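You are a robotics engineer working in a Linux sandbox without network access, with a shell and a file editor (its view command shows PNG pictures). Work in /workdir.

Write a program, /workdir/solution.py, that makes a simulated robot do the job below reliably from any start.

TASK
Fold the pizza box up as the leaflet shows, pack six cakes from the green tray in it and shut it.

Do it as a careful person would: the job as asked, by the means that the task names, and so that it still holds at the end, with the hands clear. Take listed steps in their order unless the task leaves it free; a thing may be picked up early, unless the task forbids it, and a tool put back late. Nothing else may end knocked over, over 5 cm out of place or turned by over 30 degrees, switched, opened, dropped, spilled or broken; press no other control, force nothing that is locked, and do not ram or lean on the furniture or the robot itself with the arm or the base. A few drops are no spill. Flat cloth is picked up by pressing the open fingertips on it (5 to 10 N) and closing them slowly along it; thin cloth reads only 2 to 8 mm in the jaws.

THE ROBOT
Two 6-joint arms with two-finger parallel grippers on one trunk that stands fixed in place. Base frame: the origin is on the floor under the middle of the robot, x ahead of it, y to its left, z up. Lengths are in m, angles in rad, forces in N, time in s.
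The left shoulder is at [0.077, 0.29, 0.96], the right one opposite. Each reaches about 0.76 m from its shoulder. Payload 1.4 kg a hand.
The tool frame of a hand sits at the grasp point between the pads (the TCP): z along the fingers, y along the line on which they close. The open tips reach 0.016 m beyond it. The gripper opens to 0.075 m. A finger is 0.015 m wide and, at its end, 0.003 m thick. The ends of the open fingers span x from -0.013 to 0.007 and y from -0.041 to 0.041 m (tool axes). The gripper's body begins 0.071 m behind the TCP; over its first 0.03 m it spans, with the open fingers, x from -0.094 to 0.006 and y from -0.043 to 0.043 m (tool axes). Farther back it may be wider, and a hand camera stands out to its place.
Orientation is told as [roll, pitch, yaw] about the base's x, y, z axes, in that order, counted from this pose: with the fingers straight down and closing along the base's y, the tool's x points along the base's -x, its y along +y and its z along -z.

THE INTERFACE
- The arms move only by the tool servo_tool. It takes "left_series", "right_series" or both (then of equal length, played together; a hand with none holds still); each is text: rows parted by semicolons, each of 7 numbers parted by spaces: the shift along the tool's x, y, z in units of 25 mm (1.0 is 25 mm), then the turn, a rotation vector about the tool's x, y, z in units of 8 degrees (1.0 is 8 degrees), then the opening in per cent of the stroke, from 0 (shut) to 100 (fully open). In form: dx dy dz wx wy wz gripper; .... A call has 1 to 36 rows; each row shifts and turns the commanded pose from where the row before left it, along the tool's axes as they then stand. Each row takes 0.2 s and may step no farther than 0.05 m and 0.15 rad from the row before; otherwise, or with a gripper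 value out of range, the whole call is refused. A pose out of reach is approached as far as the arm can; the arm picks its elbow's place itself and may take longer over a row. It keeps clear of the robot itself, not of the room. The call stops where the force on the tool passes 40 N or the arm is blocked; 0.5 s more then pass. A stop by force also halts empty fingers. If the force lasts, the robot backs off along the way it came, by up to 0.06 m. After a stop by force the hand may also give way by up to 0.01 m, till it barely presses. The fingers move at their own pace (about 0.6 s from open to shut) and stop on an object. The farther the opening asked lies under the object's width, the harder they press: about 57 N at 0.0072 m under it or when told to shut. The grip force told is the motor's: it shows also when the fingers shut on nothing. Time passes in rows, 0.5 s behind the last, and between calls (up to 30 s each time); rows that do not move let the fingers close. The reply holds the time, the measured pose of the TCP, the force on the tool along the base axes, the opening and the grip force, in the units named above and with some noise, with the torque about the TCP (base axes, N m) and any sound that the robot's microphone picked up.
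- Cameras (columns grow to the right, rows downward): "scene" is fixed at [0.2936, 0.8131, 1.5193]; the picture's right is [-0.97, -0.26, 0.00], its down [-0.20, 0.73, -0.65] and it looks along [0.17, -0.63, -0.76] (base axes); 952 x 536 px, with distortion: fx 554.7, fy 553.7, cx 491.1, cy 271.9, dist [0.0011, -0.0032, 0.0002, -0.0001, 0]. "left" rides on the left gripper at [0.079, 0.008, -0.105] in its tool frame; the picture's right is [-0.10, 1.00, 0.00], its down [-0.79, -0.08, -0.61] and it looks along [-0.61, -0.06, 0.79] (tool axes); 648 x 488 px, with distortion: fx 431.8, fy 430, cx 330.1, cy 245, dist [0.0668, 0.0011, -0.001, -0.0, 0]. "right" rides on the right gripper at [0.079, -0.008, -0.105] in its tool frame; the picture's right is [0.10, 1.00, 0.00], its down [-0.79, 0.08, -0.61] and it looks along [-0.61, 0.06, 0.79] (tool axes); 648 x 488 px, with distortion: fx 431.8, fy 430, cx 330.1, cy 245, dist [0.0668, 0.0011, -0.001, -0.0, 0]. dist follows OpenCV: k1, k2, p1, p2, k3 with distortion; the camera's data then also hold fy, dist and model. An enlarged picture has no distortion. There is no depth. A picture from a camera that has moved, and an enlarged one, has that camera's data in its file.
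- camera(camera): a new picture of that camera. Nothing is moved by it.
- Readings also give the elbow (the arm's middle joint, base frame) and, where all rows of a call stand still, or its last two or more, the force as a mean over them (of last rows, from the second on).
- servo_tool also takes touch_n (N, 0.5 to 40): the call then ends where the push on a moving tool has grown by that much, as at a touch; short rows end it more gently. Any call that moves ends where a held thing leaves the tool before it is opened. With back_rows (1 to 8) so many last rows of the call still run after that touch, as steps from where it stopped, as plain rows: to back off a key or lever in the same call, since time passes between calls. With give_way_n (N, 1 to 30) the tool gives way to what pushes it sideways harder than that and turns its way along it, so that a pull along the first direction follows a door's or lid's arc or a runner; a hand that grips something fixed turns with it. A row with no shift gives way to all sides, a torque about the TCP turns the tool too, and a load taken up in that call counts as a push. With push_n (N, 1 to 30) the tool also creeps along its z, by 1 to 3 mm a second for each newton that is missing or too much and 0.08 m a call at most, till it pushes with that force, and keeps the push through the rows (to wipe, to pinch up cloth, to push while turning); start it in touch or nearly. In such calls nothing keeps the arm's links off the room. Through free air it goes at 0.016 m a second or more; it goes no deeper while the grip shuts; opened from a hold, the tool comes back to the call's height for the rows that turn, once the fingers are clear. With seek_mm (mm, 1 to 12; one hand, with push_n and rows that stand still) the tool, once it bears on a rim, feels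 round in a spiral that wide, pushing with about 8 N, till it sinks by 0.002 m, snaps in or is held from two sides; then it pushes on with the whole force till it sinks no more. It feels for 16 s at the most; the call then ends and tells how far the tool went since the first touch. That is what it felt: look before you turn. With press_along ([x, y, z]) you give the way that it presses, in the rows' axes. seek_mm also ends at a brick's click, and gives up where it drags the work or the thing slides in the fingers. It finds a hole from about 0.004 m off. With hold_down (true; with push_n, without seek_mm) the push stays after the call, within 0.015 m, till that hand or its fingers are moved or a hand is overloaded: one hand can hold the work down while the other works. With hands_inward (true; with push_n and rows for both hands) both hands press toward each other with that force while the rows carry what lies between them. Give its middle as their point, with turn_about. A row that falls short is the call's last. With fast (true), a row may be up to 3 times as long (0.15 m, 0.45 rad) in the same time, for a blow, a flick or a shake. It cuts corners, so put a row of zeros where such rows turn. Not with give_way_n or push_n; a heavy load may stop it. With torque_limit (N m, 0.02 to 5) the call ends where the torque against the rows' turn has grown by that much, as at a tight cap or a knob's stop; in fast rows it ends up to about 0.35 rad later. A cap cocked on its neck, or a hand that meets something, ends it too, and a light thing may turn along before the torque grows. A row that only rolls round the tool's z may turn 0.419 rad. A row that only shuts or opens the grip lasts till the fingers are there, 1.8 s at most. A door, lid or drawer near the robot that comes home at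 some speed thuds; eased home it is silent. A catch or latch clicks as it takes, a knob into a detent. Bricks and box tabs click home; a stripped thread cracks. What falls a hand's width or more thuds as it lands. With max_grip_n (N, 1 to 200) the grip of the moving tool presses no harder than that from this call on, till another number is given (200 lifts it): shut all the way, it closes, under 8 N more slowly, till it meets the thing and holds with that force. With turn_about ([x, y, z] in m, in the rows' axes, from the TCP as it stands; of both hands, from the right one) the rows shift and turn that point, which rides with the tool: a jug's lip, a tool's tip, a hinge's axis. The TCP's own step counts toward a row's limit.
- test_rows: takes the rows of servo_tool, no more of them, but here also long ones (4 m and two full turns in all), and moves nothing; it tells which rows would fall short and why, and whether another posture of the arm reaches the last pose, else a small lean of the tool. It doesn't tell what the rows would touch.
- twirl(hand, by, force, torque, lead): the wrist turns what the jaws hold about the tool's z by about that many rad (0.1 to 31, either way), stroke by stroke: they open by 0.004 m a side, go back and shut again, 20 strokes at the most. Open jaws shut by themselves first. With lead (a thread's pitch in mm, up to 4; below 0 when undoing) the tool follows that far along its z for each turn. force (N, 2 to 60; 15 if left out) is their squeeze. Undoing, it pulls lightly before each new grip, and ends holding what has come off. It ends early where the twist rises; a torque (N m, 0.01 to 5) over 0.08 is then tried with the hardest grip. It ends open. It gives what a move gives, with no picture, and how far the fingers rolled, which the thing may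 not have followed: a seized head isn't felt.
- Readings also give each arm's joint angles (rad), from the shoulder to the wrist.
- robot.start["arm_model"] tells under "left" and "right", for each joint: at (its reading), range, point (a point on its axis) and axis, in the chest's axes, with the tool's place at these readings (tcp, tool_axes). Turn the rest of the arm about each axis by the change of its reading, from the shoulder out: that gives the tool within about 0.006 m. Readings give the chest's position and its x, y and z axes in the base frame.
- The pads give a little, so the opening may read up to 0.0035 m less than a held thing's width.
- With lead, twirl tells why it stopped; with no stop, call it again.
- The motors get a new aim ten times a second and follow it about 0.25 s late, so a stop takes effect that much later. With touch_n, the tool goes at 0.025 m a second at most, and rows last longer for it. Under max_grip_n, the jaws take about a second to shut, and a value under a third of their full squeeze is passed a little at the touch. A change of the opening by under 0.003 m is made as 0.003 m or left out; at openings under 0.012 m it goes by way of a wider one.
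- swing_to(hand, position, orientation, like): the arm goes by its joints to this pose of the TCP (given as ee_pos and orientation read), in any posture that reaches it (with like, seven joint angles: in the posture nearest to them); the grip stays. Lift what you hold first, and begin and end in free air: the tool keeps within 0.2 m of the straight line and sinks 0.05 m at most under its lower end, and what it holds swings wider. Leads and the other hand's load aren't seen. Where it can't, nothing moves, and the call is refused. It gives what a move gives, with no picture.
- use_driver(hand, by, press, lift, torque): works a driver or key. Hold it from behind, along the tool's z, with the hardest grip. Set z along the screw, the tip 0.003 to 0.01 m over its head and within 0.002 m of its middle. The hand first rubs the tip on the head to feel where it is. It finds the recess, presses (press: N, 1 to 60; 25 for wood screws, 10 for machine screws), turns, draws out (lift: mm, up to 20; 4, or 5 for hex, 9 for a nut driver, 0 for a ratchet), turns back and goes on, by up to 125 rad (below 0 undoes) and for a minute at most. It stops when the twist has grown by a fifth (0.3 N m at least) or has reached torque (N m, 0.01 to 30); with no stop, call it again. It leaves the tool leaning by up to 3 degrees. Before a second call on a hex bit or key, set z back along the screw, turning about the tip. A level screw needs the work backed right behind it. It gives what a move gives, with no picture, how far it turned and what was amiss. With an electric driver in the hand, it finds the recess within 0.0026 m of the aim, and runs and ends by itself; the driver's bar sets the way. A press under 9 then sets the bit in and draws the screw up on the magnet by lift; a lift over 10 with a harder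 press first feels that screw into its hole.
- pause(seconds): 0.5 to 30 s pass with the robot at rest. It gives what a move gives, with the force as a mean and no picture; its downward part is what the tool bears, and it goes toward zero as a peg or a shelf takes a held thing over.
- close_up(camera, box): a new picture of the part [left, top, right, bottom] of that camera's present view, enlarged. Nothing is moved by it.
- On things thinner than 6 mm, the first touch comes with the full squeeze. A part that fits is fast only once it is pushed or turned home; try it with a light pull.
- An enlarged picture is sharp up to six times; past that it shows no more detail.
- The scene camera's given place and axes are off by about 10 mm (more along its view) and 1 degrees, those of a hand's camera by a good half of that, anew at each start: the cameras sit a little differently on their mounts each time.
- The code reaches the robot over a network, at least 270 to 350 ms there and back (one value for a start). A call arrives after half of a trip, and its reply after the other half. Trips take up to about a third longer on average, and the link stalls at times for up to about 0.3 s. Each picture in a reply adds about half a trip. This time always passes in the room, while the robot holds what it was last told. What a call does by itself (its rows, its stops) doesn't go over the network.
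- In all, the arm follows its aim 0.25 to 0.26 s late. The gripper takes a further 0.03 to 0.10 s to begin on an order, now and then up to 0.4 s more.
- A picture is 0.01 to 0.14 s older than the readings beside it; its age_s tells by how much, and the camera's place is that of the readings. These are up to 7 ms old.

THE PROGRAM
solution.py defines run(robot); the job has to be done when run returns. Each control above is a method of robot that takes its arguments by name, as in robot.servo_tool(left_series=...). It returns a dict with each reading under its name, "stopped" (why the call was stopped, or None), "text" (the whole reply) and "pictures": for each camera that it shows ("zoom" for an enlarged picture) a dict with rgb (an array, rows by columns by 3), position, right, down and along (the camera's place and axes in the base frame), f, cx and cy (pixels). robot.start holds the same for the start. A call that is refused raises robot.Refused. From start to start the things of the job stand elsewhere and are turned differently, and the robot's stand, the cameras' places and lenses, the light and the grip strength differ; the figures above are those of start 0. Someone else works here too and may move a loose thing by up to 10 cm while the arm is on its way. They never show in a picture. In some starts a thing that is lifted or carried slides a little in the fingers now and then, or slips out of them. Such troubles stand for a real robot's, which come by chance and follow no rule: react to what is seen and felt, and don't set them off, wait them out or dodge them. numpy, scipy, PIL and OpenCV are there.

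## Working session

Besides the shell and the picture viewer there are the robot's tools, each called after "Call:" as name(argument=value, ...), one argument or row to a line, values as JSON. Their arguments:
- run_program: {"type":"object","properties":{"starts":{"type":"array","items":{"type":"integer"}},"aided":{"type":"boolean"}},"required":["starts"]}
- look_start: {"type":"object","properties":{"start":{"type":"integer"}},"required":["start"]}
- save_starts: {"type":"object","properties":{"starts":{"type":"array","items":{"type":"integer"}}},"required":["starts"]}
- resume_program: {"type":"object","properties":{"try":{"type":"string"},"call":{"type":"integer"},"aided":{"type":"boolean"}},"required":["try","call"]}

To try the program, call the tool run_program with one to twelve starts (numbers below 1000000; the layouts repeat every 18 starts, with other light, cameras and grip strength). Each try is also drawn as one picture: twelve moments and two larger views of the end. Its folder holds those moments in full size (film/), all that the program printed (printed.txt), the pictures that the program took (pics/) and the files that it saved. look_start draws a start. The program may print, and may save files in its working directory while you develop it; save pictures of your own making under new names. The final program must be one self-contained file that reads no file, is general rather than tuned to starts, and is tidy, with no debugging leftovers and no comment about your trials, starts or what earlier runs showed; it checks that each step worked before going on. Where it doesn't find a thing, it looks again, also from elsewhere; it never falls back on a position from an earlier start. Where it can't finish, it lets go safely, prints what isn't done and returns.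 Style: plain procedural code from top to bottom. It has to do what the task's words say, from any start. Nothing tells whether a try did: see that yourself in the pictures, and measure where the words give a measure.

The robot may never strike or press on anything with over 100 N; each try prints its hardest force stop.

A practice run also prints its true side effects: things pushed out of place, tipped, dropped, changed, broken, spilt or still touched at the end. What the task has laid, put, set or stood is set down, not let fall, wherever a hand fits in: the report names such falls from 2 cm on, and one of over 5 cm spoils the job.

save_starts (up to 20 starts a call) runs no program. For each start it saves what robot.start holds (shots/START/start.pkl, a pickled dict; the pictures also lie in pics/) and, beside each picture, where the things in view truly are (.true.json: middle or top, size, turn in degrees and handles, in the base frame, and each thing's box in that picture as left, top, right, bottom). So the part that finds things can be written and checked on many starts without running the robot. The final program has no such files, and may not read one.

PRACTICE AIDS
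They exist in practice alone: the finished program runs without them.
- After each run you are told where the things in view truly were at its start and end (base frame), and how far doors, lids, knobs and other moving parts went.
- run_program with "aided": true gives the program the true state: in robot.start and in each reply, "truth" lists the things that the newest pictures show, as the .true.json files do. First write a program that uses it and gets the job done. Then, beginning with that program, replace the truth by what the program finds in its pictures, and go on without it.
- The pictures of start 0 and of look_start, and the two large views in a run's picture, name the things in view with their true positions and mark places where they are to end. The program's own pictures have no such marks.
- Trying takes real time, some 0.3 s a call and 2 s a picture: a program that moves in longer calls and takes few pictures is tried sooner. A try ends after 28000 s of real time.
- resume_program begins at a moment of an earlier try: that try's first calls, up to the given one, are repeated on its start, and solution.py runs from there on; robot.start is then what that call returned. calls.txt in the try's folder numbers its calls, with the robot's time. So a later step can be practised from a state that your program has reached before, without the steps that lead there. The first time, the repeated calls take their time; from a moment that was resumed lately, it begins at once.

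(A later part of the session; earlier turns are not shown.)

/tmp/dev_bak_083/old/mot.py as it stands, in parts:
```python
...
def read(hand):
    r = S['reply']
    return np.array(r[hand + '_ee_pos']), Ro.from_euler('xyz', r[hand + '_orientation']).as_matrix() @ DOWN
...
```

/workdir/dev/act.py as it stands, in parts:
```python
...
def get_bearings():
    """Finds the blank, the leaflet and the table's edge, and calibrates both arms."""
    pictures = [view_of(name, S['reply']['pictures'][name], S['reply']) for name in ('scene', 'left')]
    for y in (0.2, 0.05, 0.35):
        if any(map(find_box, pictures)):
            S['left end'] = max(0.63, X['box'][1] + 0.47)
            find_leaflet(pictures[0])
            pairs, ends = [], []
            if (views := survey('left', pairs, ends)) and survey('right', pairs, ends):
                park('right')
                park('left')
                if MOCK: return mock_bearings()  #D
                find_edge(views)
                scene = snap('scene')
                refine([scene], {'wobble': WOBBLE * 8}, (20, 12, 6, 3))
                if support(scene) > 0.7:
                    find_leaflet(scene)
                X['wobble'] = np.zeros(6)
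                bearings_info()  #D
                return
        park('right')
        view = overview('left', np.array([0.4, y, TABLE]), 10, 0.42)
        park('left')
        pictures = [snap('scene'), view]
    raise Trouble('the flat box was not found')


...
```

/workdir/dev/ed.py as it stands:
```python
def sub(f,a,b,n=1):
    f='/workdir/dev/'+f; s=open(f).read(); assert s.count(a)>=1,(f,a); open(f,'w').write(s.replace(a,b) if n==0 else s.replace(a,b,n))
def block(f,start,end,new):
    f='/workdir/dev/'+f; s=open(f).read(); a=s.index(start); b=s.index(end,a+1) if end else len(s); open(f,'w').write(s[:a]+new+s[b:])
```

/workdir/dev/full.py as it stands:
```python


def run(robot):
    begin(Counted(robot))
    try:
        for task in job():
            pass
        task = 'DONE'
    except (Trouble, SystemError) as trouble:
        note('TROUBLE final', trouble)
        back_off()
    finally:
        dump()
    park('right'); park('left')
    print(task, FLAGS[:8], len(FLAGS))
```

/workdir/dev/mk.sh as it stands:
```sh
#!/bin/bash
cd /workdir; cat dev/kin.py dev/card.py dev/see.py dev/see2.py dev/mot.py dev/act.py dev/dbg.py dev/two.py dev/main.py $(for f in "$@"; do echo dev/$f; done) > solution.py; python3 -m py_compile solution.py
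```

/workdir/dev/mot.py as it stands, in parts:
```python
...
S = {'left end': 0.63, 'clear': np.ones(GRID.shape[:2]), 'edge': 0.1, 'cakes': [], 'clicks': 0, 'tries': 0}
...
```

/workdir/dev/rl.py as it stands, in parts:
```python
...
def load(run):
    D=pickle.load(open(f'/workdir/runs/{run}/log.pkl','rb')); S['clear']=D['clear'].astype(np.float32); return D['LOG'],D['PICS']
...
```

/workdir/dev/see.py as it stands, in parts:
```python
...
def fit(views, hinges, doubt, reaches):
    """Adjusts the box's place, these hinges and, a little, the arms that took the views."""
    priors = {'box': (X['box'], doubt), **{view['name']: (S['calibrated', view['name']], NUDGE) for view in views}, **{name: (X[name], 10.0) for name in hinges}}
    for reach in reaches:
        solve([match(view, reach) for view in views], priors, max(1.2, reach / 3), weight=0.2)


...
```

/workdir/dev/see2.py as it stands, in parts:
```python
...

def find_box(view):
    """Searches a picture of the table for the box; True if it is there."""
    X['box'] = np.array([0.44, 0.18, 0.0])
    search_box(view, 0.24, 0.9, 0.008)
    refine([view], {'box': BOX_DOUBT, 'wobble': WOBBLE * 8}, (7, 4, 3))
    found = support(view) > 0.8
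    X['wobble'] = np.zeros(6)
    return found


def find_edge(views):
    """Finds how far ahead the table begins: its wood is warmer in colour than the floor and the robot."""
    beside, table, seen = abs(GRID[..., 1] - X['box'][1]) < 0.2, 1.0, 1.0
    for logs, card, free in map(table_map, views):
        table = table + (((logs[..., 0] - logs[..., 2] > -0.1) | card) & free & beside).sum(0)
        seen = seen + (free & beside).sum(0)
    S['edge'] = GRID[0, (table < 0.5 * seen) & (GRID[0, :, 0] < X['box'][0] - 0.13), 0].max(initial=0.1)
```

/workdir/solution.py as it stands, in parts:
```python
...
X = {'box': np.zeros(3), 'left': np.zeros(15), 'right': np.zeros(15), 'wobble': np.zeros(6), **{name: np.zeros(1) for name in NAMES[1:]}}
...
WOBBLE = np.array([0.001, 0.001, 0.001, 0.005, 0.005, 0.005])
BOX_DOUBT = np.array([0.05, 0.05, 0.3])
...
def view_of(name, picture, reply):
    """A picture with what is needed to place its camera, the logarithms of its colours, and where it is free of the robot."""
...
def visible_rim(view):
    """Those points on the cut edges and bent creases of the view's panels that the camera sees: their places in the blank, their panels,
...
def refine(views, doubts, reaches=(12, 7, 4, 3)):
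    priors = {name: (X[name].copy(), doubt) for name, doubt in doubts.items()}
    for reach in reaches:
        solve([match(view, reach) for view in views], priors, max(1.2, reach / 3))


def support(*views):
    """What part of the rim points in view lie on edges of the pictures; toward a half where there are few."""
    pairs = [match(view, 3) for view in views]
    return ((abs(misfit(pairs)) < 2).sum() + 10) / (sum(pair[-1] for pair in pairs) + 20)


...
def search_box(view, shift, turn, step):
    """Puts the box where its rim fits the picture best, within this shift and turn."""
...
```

View /tmp/a.png

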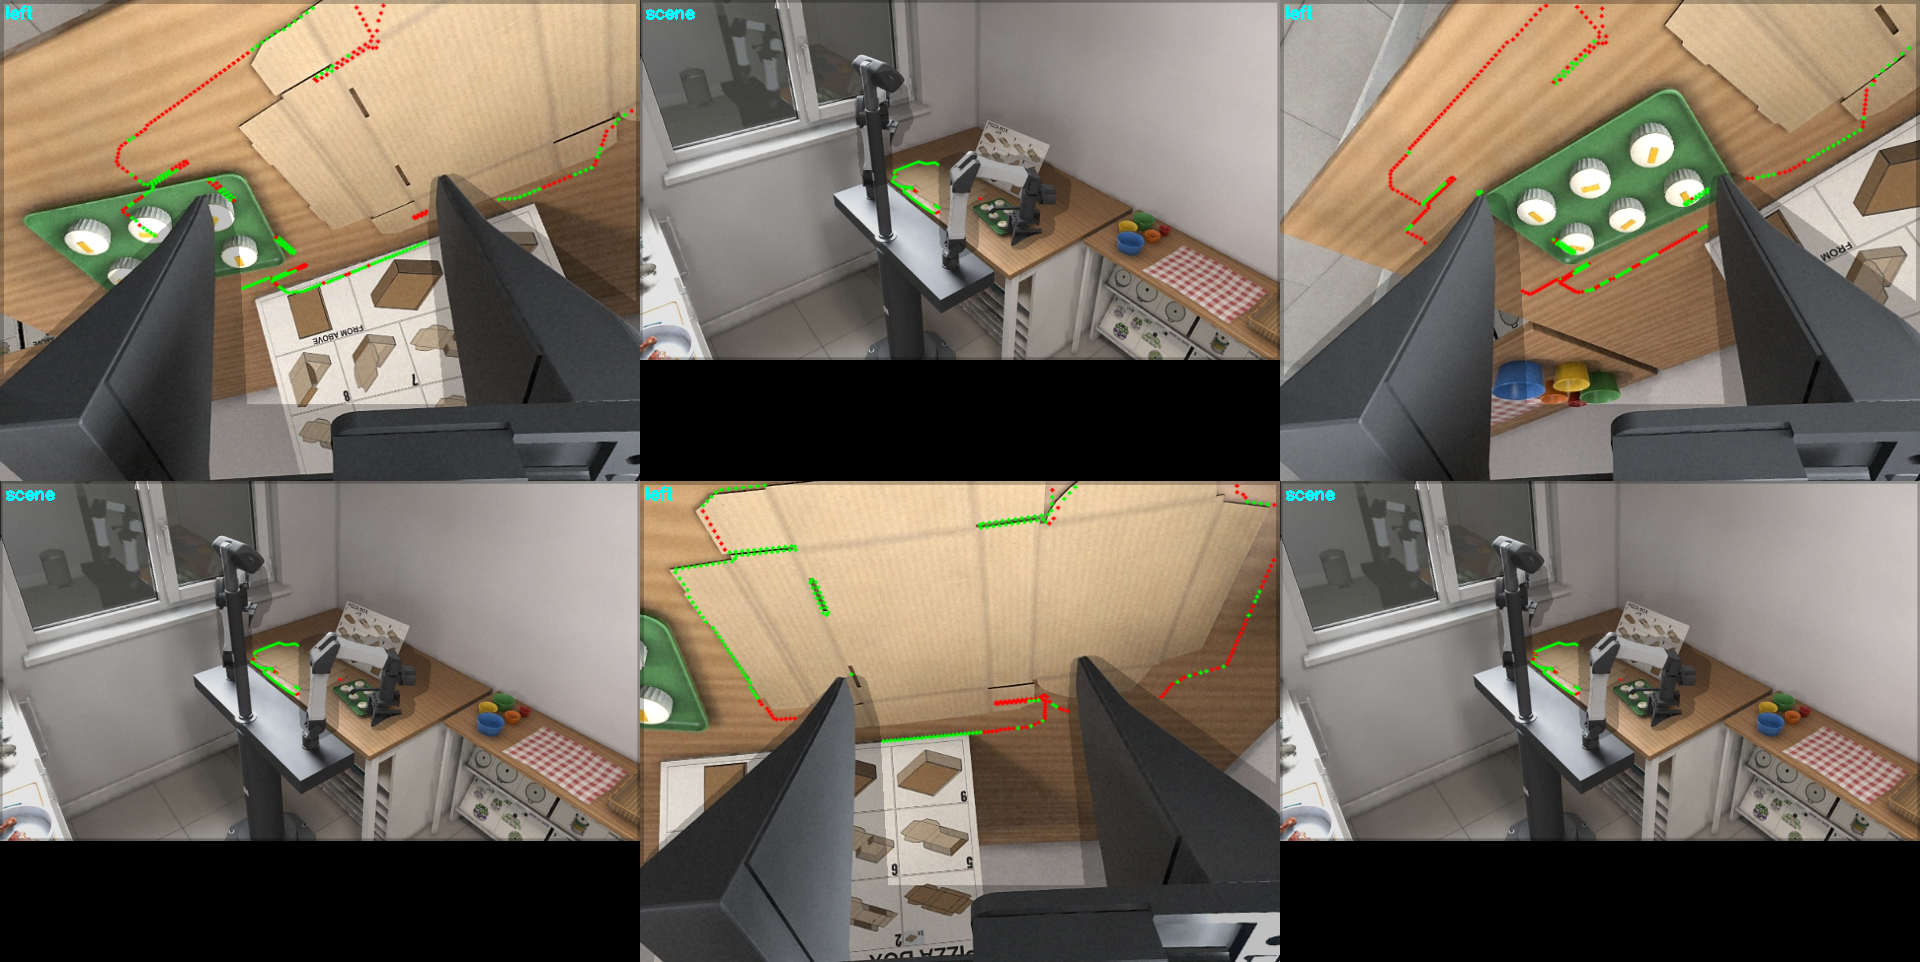

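```bash
cd /workdir; for r in runs/083_*; do echo $r $(grep -E "^cake N" $r/dbg.txt | sed -E 's/cake (N[0-9.]+).* g([0-9]+)$/\1\/\2/'); done; for r in runs/082_*; do echo $r $(grep -E "^cake N" $r/dbg.txt | sed -E 's/cake (N[0-9.]+).* g([0-9]+)$/\1\/\2/'); done; sed -n 196,218p runs/083_start57/dbg.txt | cut -c1-300; sed -n 194,238p runs/083_start67/dbg.txt | grep -E ">>|close|cake N" | cut -c1-300; ls shots | wc -l
```

```text
runs/083_start55 N3.9/38 N2.7/40 N3.9/38 N3.9/39 N3.9/38 N2.9/40
runs/083_start56 N4.3/38 N4.5/38 N3.6/39 N3.3/39 N5.8/37 N4.7/38
runs/083_start57 N3.6/39 N1.2/37 N4.7/38 N4.9/37 N3.2/39 N3.6/39
runs/083_start58 N3.4/39 N3.8/38 N4.8/37 N3.1/39 N4.0/38 N4.0/39
runs/083_start59 N3.9/39 N4.0/38 N3.9/39 N4.4/38 N3.7/39 N3.7/39
runs/083_start62 N3.8/39 N4.6/38 N3.2/39 N2.6/38 N3.6/39 N4.4/38 N3.4/39
runs/083_start63 N3.9/38 N3.1/40 N3.3/39 N3.4/40 N5.9/36 N2.9/40
runs/083_start64 N4.1/38 N4.8/38 N6.8/37 N4.6/38 N3.5/40 N3.1/39
runs/083_start67 N4.6/38 N1.4/38 N5.2/38 N3.4/39 N1.4/38 N2.6/40
runs/083_start68 N3.9/38 N3.6/39 N3.6/38 N3.0/39 N3.9/38 N4.1/38
runs/083_start69
runs/083_start71 N3.6/38 N3.8/38 N4.2/39 N3.2/40 N4.5/39 N5.2/38
runs/082_start36
runs/082_start40
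runs/082_start41
runs/082_start42
runs/082_start43
runs/082_start44
runs/082_start47
runs/082_start48
runs/082_start49
runs/082_start51
runs/082_start52
runs/082_start53
=== packing the cakes try 0 t=1522 call 490 real 1481 cpu 199
cake 0.606 right [457. -96.] 30 0 -15
  cakes 1 of 6 [(2, -4)] in []
  close [array([-2., -1.])]
  >> stopped in row 8 (right hand): the held thing left the tool; the commanded pose is now the measured one
cake N1.2 t=1538 LF=66 | [  20 -221   10] d[-1 -2 -2] r[0 0 0] F[0 0 0] g37
set N1.3 t=1547  | [ 0 35  9] d[-1  0 -3] r[0 0 0] F[-3 -3  2] g37
  cakes 2 of 6 [(1, -1), (0, -1)] in [(2, 36), (55, 34)]
=== packing the cakes try 0 t=1551 call 505 real 1505 cpu 202
cake 0.611 right [ 457. -173.] 18 0 0
  cakes 2 of 6 [(1, -4), (1, -4)] in []
  close [array([-1.,  0.])]
cake N4.7 t=1565  | [   5 -298   10] d[-3  0 -2] r[0 0 0] F[0 0 1] g38
set N5.2 t=1574  | [-57  34  11] d[-1  1  0] r[0 0 0] F[ 0 -1  3] g38
  cakes 3 of 6 [(2, -1), (1, 0), (1, 0)] in [(-53, 37), (2, 37), (56, 35)]
=== packing the cakes try 0 t=1578 call 518 real 1527 cpu 204
cake 0.587 right [ 377. -174.] 30 0 15
  cakes 2 of 6 [(4, -3), (3, -3)] in []
  close [array([-0.,  0.])]
  >> stopped in row 8 (right hand): the held thing left the tool; the commanded pose is now the measured one
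cake N4.9 t=1595  | [ -69 -287   12] d[-1  0  0] r[0 0 0] F[-2 -1  0] g37
set N5.5 t=1603  | [ 54 -25  10] d[-3 -1 -1] r[-1  1  1] F[0 0 1] g37
  cakes 2 of 6 [(1, -5), (1, -5)] in [(56, -28), (56, 29)]
  close [array([1., 0.])]
  >> stopped in row 8 (right hand): the held thing left the tool; the commanded pose is now the measured one
cake N4.6 t=1496  | [-115 -279   12] d[1 0 0] r[0 0 0] F[-1  0  0] g38
  close [array([-1., -0.])]
  >> stopped in row 8 (right hand): the held thing left the tool; the commanded pose is now the measured one
cake N1.4 t=1530  | [ -47 -322   12] d[-2 -1  0] r[0 0 0] F[ 0 -2  1] g38
  close [array([-0.,  1.])]
cake N5.2 t=1556  | [ -86 -391   12] d[-2  0  0] r[0 0 0] F[0 0 2] g38
  close [array([-1.,  2.])]
cake N3.4 t=1585  | [-153 -348   12] d[-1  1  0] r[0 0 0] F[ 0 -1  1] g39
  close []
  close [array([-0., -1.])]
  >> stopped in row 8 (right hand): the held thing left the tool; the commanded pose is now the measured one
cake N1.4 t=1627 box 423,123,7/0  | [-191 -421   13] d[0 0 1] r[0 0 0] F[1 0 0] g38
18
```

Call:
save_starts(
  starts=[69,1005,1023,1041,1008,1009,1010,1011,1012,1013,1014,1015,1016,1017,1018,1019,1020,1021,1022,1024],
)

```text
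shots/69: start.pkl, pics/000_scene.true.json, pics/000_right.true.json, pics/000_left.true.json
shots/1005: start.pkl, pics/000_scene.true.json, pics/000_right.true.json, pics/000_left.true.json
shots/1023: start.pkl, pics/000_scene.true.json, pics/000_right.true.json, pics/000_left.true.json
shots/1041: start.pkl, pics/000_scene.true.json, pics/000_right.true.json, pics/000_left.true.json
shots/1008: start.pkl, pics/000_scene.true.json, pics/000_right.true.json, pics/000_left.true.json
shots/1009: start.pkl, pics/000_scene.true.json, pics/000_right.true.json, pics/000_left.true.json
shots/1010: start.pkl, pics/000_scene.true.json, pics/000_right.true.json, pics/000_left.true.json
shots/1011: start.pkl, pics/000_scene.true.json, pics/000_right.true.json, pics/000_left.true.json
shots/1012: start.pkl, pics/000_scene.true.json, pics/000_right.true.json, pics/000_left.true.json
shots/1013: start.pkl, pics/000_scene.true.json, pics/000_right.true.json, pics/000_left.true.json
shots/1014: start.pkl, pics/000_scene.true.json, pics/000_right.true.json, pics/000_left.true.json
shots/1015: start.pkl, pics/000_scene.true.json, pics/000_right.true.json, pics/000_left.true.json
shots/1016: start.pkl, pics/000_scene.true.json, pics/000_right.true.json, pics/000_left.true.json
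shots/1017: start.pkl, pics/000_scene.true.json, pics/000_right.true.json, pics/000_left.true.json
shots/1018: start.pkl, pics/000_scene.true.json, pics/000_right.true.json, pics/000_left.true.json
shots/1019: start.pkl, pics/000_scene.true.json, pics/000_right.true.json, pics/000_left.true.json
shots/1020: start.pkl, pics/000_scene.true.json, pics/000_right.true.json, pics/000_left.true.json
shots/1021: start.pkl, pics/000_scene.true.json, pics/000_right.true.json, pics/000_left.true.json
shots/1022: start.pkl, pics/000_scene.true.json, pics/000_right.true.json, pics/000_left.true.json
shots/1024: start.pkl, pics/000_scene.true.json, pics/000_right.true.json, pics/000_left.true.json
```

Call:
save_starts(
  starts=[1025,1026,1027,1028,1029,1030,1031,1032,1033,1034,1035,1036,1037,1038,1039,1040,1042,1043,1059,1077],
)

```text
shots/1025: start.pkl, pics/000_scene.true.json, pics/000_right.true.json, pics/000_left.true.json
shots/1026: start.pkl, pics/000_scene.true.json, pics/000_right.true.json, pics/000_left.true.json
shots/1027: start.pkl, pics/000_scene.true.json, pics/000_right.true.json, pics/000_left.true.json
shots/1028: start.pkl, pics/000_scene.true.json, pics/000_right.true.json, pics/000_left.true.json
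shots/1029: start.pkl, pics/000_scene.true.json, pics/000_right.true.json, pics/000_left.true.json
shots/1030: start.pkl, pics/000_scene.true.json, pics/000_right.true.json, pics/000_left.true.json
shots/1031: start.pkl, pics/000_scene.true.json, pics/000_right.true.json, pics/000_left.true.json
shots/1032: start.pkl, pics/000_scene.true.json, pics/000_right.true.json, pics/000_left.true.json
shots/1033: start.pkl, pics/000_scene.true.json, pics/000_right.true.json, pics/000_left.true.json
shots/1034: start.pkl, pics/000_scene.true.json, pics/000_right.true.json, pics/000_left.true.json
shots/1035: start.pkl, pics/000_scene.true.json, pics/000_right.true.json, pics/000_left.true.json
shots/1036: start.pkl, pics/000_scene.true.json, pics/000_right.true.json, pics/000_left.true.json
shots/1037: start.pkl, pics/000_scene.true.json, pics/000_right.true.json, pics/000_left.true.json
shots/1038: start.pkl, pics/000_scene.true.json, pics/000_right.true.json, pics/000_left.true.json
shots/1039: start.pkl, pics/000_scene.true.json, pics/000_right.true.json, pics/000_left.true.json
shots/1040: start.pkl, pics/000_scene.true.json, pics/000_right.true.json, pics/000_left.true.json
shots/1042: start.pkl, pics/000_scene.true.json, pics/000_right.true.json, pics/000_left.true.json
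shots/1043: start.pkl, pics/000_scene.true.json, pics/000_right.true.json, pics/000_left.true.json
shots/1059: start.pkl, pics/000_scene.true.json, pics/000_right.true.json, pics/000_left.true.json
shots/1077: start.pkl, pics/000_scene.true.json, pics/000_right.true.json, pics/000_left.true.json
```

```bash
cd /workdir; cat > /tmp/fb2.py <<'E'
import sys,json,glob,pickle,time
exec(open('/workdir/solution.py').read())
X0=copy.deepcopy(X)
def start(n):
    r=pickle.load(open(f'/workdir/shots/{n}/start.pkl','rb'))
    T=[t for f in glob.glob(f'/workdir/shots/{n}/pics/*.true.json') for t in (lambda j: j if isinstance(j,list) else j.get('things',j.get('truth')))(json.load(open(f))) if t['name']=='pizza box'][0]
    X.update(copy.deepcopy(X0))
    return r,np.array([*T['centre'][:2],(np.radians(T['yaw'])+1.57)%np.pi-1.57])
ALL=sorted(int(f.split('/')[-1]) for f in glob.glob('/workdir/shots/*'))
if __name__=='__main__':
  for n in ALL[int(sys.argv[1])::2]:
    r,b=start(n); s='%d L%d %s'%(n,n%18,np.round(b*[1000,1000,57.3]))
    for name in ('scene','left'):
        t=time.time()
        v=view_of(name,r['pictures'][name],r)
        X['box']=np.array([0.44,0.18,0.0]); search_box(v,0.24,0.9,0.008)
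        refine([v], {'box': BOX_DOUBT, 'wobble': WOBBLE * 8}, (7, 4, 3))
        s+=' | %s %.2f n%d %s'%(name,support(v),len(visible_rim(v)[0]),np.round((X['box']-b)*[1000,1000,57.3])); X['wobble']=np.zeros(6)
    print(s,'%.1f'%(time.time()-t),flush=True)
E
export OMP_NUM_THREADS=1; python3 /tmp/fb2.py 0 > /tmp/o0 & python3 /tmp/fb2.py 1 > /tmp/o1; wait; sort -k2,2V /tmp/o0 /tmp/o1
```

```text
0 L0 [414. 237. -29.] | scene 0.97 n441 [ 3. -0. -0.] | left 0.93 n173 [-9.  2.  3.] 3.3
1008 L0 [414. 237. -29.] | scene 0.87 n226 [14. 15. -1.] | left 0.86 n132 [-1.  4.  4.] 3.4
1026 L0 [414. 237. -29.] | scene 0.33 n348 [-215.  -86.    4.] | left 0.93 n133 [-7.  1.  4.] 3.5
1 L1 [507. 235.  19.] | scene 0.97 n441 [17. -1.  2.] | left 0.95 n266 [-5. 16.  2.] 3.2
1009 L1 [507. 235.  19.] | scene 0.60 n361 [  30. -284.  -18.] | left 0.75 n191 [-14.  -2.   3.] 3.4
1027 L1 [507. 235.  19.] | scene 0.87 n245 [-18.  -5.   0.] | left 0.95 n195 [-10.   8.   2.] 3.6
1010 L2 [396. 123.  17.] | scene 0.95 n325 [-20.  10.  -0.] | left 0.94 n214 [-7. 13.  3.] 3.5
1028 L2 [396. 123.  17.] | scene 0.56 n255 [ -84. -110.  -14.] | left 0.60 n207 [-12.   5.   3.] 3.7
2 L2 [396. 123.  17.] | scene 0.98 n441 [-6. -1.  0.] | left 0.61 n187 [-23. -16.   3.] 3.3
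1011 L3 [435. 186.   6.] | scene 0.97 n441 [-4.  2. -1.] | left 0.93 n251 [ 10. -10.  -3.] 3.3
1029 L3 [435. 186.   6.] | scene 0.98 n430 [-3. 13.  0.] | left 0.90 n208 [ 1.  1. -4.] 3.6
3 L3 [435. 186.   6.] | scene 0.96 n441 [-1. -1.  0.] | left 0.91 n263 [  7. -10.  -4.] 3.2
1012 L4 [489. 273.  -5.] | scene 0.92 n252 [-6.  5. -0.] | left 0.93 n212 [  6. -10.  -2.] 3.4
1030 L4 [489. 273.  -5.] | scene 0.97 n441 [ 1.  0. -0.] | left 0.90 n169 [-8. -9. -3.] 3.5
4 L4 [489. 273.  -5.] | scene 0.97 n441 [ 4. -0.  0.] | left 0.93 n188 [  1. -11.  -2.] 3.3
1013 L5 [493. 153.   8.] | scene 0.97 n438 [ 8. -7. -0.] | left 0.95 n237 [-4. -2. -1.] 3.4
1031 L5 [493. 153.   8.] | scene 0.97 n441 [ 0. 11. -0.] | left 0.92 n253 [  5. -14.  -2.] 3.6
5 L5 [493. 153.   8.] | scene 0.96 n441 [ 9. -5.  0.] | left 0.94 n257 [-3. -6. -2.] 3.2
1014 L6 [460. 164.  18.] | scene 0.98 n441 [ 8.  3. -0.] | left 0.93 n240 [13.  2. -2.] 3.5
1032 L6 [460. 164.  18.] | scene 0.94 n368 [ 2.  6. -0.] | left 0.88 n212 [12. 19. -2.] 3.6
6 L6 [460. 164.  18.] | scene 0.97 n441 [ 9. -0.  0.] | left 0.90 n228 [ 4. 14. -1.] 3.4
1015 L7 [417. 197.  -2.] | scene 0.97 n441 [16.  4.  0.] | left 0.93 n234 [ 1.  6. -0.] 3.5
1033 L7 [417. 197.  -2.] | scene 0.79 n190 [-4. -8.  1.] | left 0.90 n198 [-7. -1.  0.] 3.6
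7 L7 [417. 197.  -2.] | scene 0.96 n441 [-2. -1. -1.] | left 0.94 n198 [-7.  2. -0.] 3.2
1016 L8 [434. 252.  27.] | scene 0.43 n311 [-156. -231.    0.] | left 0.96 n256 [-3.  1. -0.] 3.4
1034 L8 [434. 252.  27.] | scene 0.88 n326 [-13.  22.  -0.] | left 0.92 n198 [-7.  5. -1.] 3.6
8 L8 [434. 252.  27.] | scene 0.88 n184 [-28.  25.   0.] | left 0.96 n246 [-9. -3. -1.] 3.2
1017 L9 [457.  42. -20.] | scene 0.96 n429 [11.  6. -1.] | left 0.94 n278 [-10.  -5.  -1.] 3.4
1035 L9 [457.  42. -20.] | scene 0.98 n441 [11.  9. -0.] | left 0.94 n255 [-1. -1. -0.] 3.5
9 L9 [457.  42. -20.] | scene 0.96 n428 [-8. 10. -1.] | left 0.94 n265 [-3. -3. -1.] 3.3
10 L10 [460. 209. -19.] | scene 0.97 n418 [ 3. -2.  0.] | left 0.92 n214 [  2. -29.  -7.] 3.3
1018 L10 [460. 209. -19.] | scene 0.97 n441 [-7. 12.  0.] | left 0.30 n260 [ -67. -175.   12.] 3.4
1036 L10 [460. 209. -19.] | scene 0.93 n394 [11. 31.  1.] | left 0.94 n216 [  4. -29.  -8.] 3.7
1019 L11 [358. 257. -18.] | scene 0.98 n423 [-2. 14. -1.] | left 0.91 n166 [11.  6. -1.] 3.6
1037 L11 [358. 257. -18.] | scene 0.97 n441 [11. -0. -0.] | left 0.94 n173 [ 1.  0. -1.] 3.5
11 L11 [358. 257. -18.] | scene 0.95 n416 [-4.  4. -1.] | left 0.93 n158 [-2.  6. -1.] 3.2
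1020 L12 [390. 241.  -6.] | scene 0.94 n416 [9. 2. 0.] | left 0.94 n201 [-19.  11.   6.] 3.5
1038 L12 [390. 241.  -6.] | scene 0.87 n135 [12. -6. -2.] | left 0.81 n216 [-17.   2.   7.] 3.8
12 L12 [390. 241.  -6.] | scene 0.97 n441 [-11.  -9.  -1.] | left 0.95 n205 [-28.  15.   6.] 3.3
1021 L13 [354. 139. -16.] | scene 0.44 n196 [-40. 240.  17.] | left 0.94 n161 [ 1. -1.  0.] 3.6
1039 L13 [354. 139. -16.] | scene 0.97 n441 [ 8. -2.  0.] | left 0.93 n143 [ 5.  3. -0.] 3.6
13 L13 [354. 139. -16.] | scene 0.96 n438 [ 3.  2. -0.] | left 0.94 n134 [10.  3.  0.] 3.2
1022 L14 [398. 276.  -9.] | scene 0.91 n441 [ 10. -21.  -0.] | left 0.94 n158 [-20.   6.   5.] 3.5
1040 L14 [398. 276.  -9.] | scene 0.73 n386 [10. -7. -2.] | left 0.80 n136 [-23.   3.   5.] 3.7
14 L14 [398. 276.  -9.] | scene 0.95 n441 [-12. -24.  -2.] | left 0.87 n105 [-25.  -6.   5.] 3.2
1005 L15 [480. 308.   8.] | scene 0.91 n287 [-3. -6.  1.] | left 0.93 n242 [-2. 10.  1.] 3.4
1023 L15 [480. 308.   8.] | scene 0.97 n441 [  8. -11.   1.] | left 0.45 n210 [-28.   3.   3.] 3.6
1041 L15 [480. 308.   8.] | scene 0.97 n441 [-6. -9. -0.] | left 0.64 n239 [-26.  -8.   1.] 3.6
1059 L15 [480. 308.   8.] | scene 0.88 n308 [2. 5. 2.] | left 0.62 n238 [-24.  -6.   2.] 3.6
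1077 L15 [480. 308.   8.] | scene 0.81 n264 [-15.  14.   2.] | left 0.63 n234 [-23.  -3.   1.] 3.9
15 L15 [480. 308.   8.] | scene 0.98 n426 [3. 4. 1.] | left 0.72 n238 [-33.  -7.   1.] 3.3
69 L15 [480. 308.   8.] | scene 0.78 n225 [-141.  -86.   -7.] | left 0.58 n232 [-33.  -9.   1.] 3.3
1024 L16 [448. 204.   4.] | scene 0.86 n298 [-37. -16.  -0.] | left 0.77 n196 [-17. -15.  -2.] 3.4
1042 L16 [448. 204.   4.] | scene 0.98 n441 [-13.  27.   1.] | left 0.90 n240 [ 5.  4. -2.] 3.7
16 L16 [448. 204.   4.] | scene 0.86 n303 [  9. -12.  -1.] | left 0.92 n184 [ 1. -4. -2.] 3.4
1025 L17 [348. 176.  -9.] | scene 0.48 n255 [ -43. -136.    9.] | left 0.94 n155 [12. -1. -1.] 3.5
1043 L17 [348. 176.  -9.] | scene 0.47 n300 [351. -49.  21.] | left 0.94 n150 [-2. -2. -1.] 3.5
17 L17 [348. 176.  -9.] | scene 0.94 n262 [ 2. -9. -0.] | left 0.94 n154 [11. -8. -1.] 3.3
```

```bash
cd /workdir; cat > /tmp/e1.py <<'E'
exec(open('/workdir/dev/ed.py').read())
block('see2.py','def find_box(view):','def find_edge(views):','''def find_box(scene, view):
    """Searches the scene's and a hand's picture for the flat box, where need be taking the hand as tilted; True if it is there."""
    fits = []
    for picture, tilt in [(scene, (0, 0))] + [(view, tilt) for tilt in itertools.product((0, 0.06, -0.06), repeat=2)]:
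        X['box'], X['wobble'] = np.array([0.44, 0.18, 0.0]), np.array([0, 0, 0, *tilt[::-1], 0.0])
        search_box(picture, 0.24, 0.9, 0.008)
        refine([picture], {'box': BOX_DOUBT, 'wobble': WOBBLE * 8}, (7, 4, 3) if picture is scene else (16, 10, 6, 3))
        fits.append((support(picture), X['box']))
        if fits[-1][0] > 0.88:
            break
    S['fits'] = [round(fit[0], 2) for fit in fits]  #D
    found, X['box'] = max(fits, key=lambda option: option[0])
    X['wobble'] = np.zeros(6)
    return found > 0.8


''')
sub('act.py','if any(map(find_box, pictures)):','if find_box(*pictures):')
E
cat dev/ed.py; python3 /tmp/e1.py; sh dev/mk.sh full.py; tail -22 dev/see2.py; cat > /tmp/fb3.py <<'E'
import sys
sys.argv.append('')
exec(open('/tmp/fb2.py').read().split("if __name__")[0])
for n in [1009,1028,69,1040,2,1018,1023,1041,1059,1077,15,1024,1038,14,1026,1016,1021,1043][int(sys.argv[1])::2]:
    r,b=start(n); s='%d L%d'%(n,n%18); t=time.time()
    v=[view_of(name,r['pictures'][name],r) for name in ('scene','left')]
    v[0]['logs']=v[0]['logs'][::-1].copy()
    ok=find_box(*v)
    print(s,ok,np.array(S['fits']),np.round((X['box']-b)*[1000,1000,57.3]),'%.1f'%(time.time()-t),flush=True)
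E
export OMP_NUM_THREADS=1; python3 /tmp/fb3.py 0 > /tmp/o0 & python3 /tmp/fb3.py 1 > /tmp/o1; wait; sort -k2,2V /tmp/o0 /tmp/o1
```

```text
def sub(f,a,b,n=1):
    f='/workdir/dev/'+f; s=open(f).read(); assert s.count(a)>=1,(f,a); open(f,'w').write(s.replace(a,b) if n==0 else s.replace(a,b,n))
def block(f,start,end,new):
    f='/workdir/dev/'+f; s=open(f).read(); a=s.index(start); b=s.index(end,a+1) if end else len(s); open(f,'w').write(s[:a]+new+s[b:])
    """Searches the scene's and a hand's picture for the flat box, where need be taking the hand as tilted; True if it is there."""
    fits = []
    for picture, tilt in [(scene, (0, 0))] + [(view, tilt) for tilt in itertools.product((0, 0.06, -0.06), repeat=2)]:
        X['box'], X['wobble'] = np.array([0.44, 0.18, 0.0]), np.array([0, 0, 0, *tilt[::-1], 0.0])
        search_box(picture, 0.24, 0.9, 0.008)
        refine([picture], {'box': BOX_DOUBT, 'wobble': WOBBLE * 8}, (7, 4, 3) if picture is scene else (16, 10, 6, 3))
        fits.append((support(picture), X['box']))
        if fits[-1][0] > 0.88:
            break
    S['fits'] = [round(fit[0], 2) for fit in fits]  #D
    found, X['box'] = max(fits, key=lambda option: option[0])
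    X['wobble'] = np.zeros(6)
    return found > 0.8


def find_edge(views):
    """Finds how far ahead the table begins: its wood is warmer in colour than the floor and the robot."""
    beside, table, seen = abs(GRID[..., 1] - X['box'][1]) < 0.2, 1.0, 1.0
    for logs, card, free in map(table_map, views):
        table = table + (((logs[..., 0] - logs[..., 2] > -0.1) | card) & free & beside).sum(0)
        seen = seen + (free & beside).sum(0)
    S['edge'] = GRID[0, (table < 0.5 * seen) & (GRID[0, :, 0] < X['box'][0] - 0.13), 0].max(initial=0.1)
1026 L0 True [0.49 0.93] [-6.  0.  4.] 6.9
1009 L1 True [0.41 0.95] [-8. 11.  2.] 7.1
1028 L2 True [0.51 0.93] [-2. 18.  2.] 7.1
2 L2 True [0.39 0.85 0.56 0.93] [-2.  9.  2.] 14.3
1016 L8 True [0.38 0.96] [-3.  1. -0.] 6.4
1018 L10 True [0.37 0.33 0.92] [  8. -32.  -7.] 11.1
1038 L12 True [0.58 0.95] [-17.  12.   6.] 7.3
1021 L13 True [0.48 0.95] [ 1. -1.  0.] 7.6
1040 L14 True [0.53 0.83 0.87 0.84 0.94] [-27.  16.   7.] 17.9
14 L14 True [0.39 0.88 0.62 0.83 0.81 0.83 0.92] [-25.  15.   7.] 24.8
1023 L15 True [0.37 0.93] [0. 5. 1.] 7.3
1041 L15 True [0.44 0.64 0.52 0.94] [8. 7. 1.] 14.4
1059 L15 True [0.44 0.51 0.53 0.94] [ 5. 15.  1.] 14.6
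1077 L15 True [0.35 0.64 0.56 0.93] [12.  9.  0.] 14.7
15 L15 True [0.48 0.94] [-2.  9.  0.] 7.3
69 L15 True [0.49 0.94] [-1.  8.  0.] 6.9
1024 L16 True [0.44 0.92] [-14.  -3.  -2.] 7.0
1043 L17 True [0.35 0.94] [-2. -2. -1.] 6.6
```

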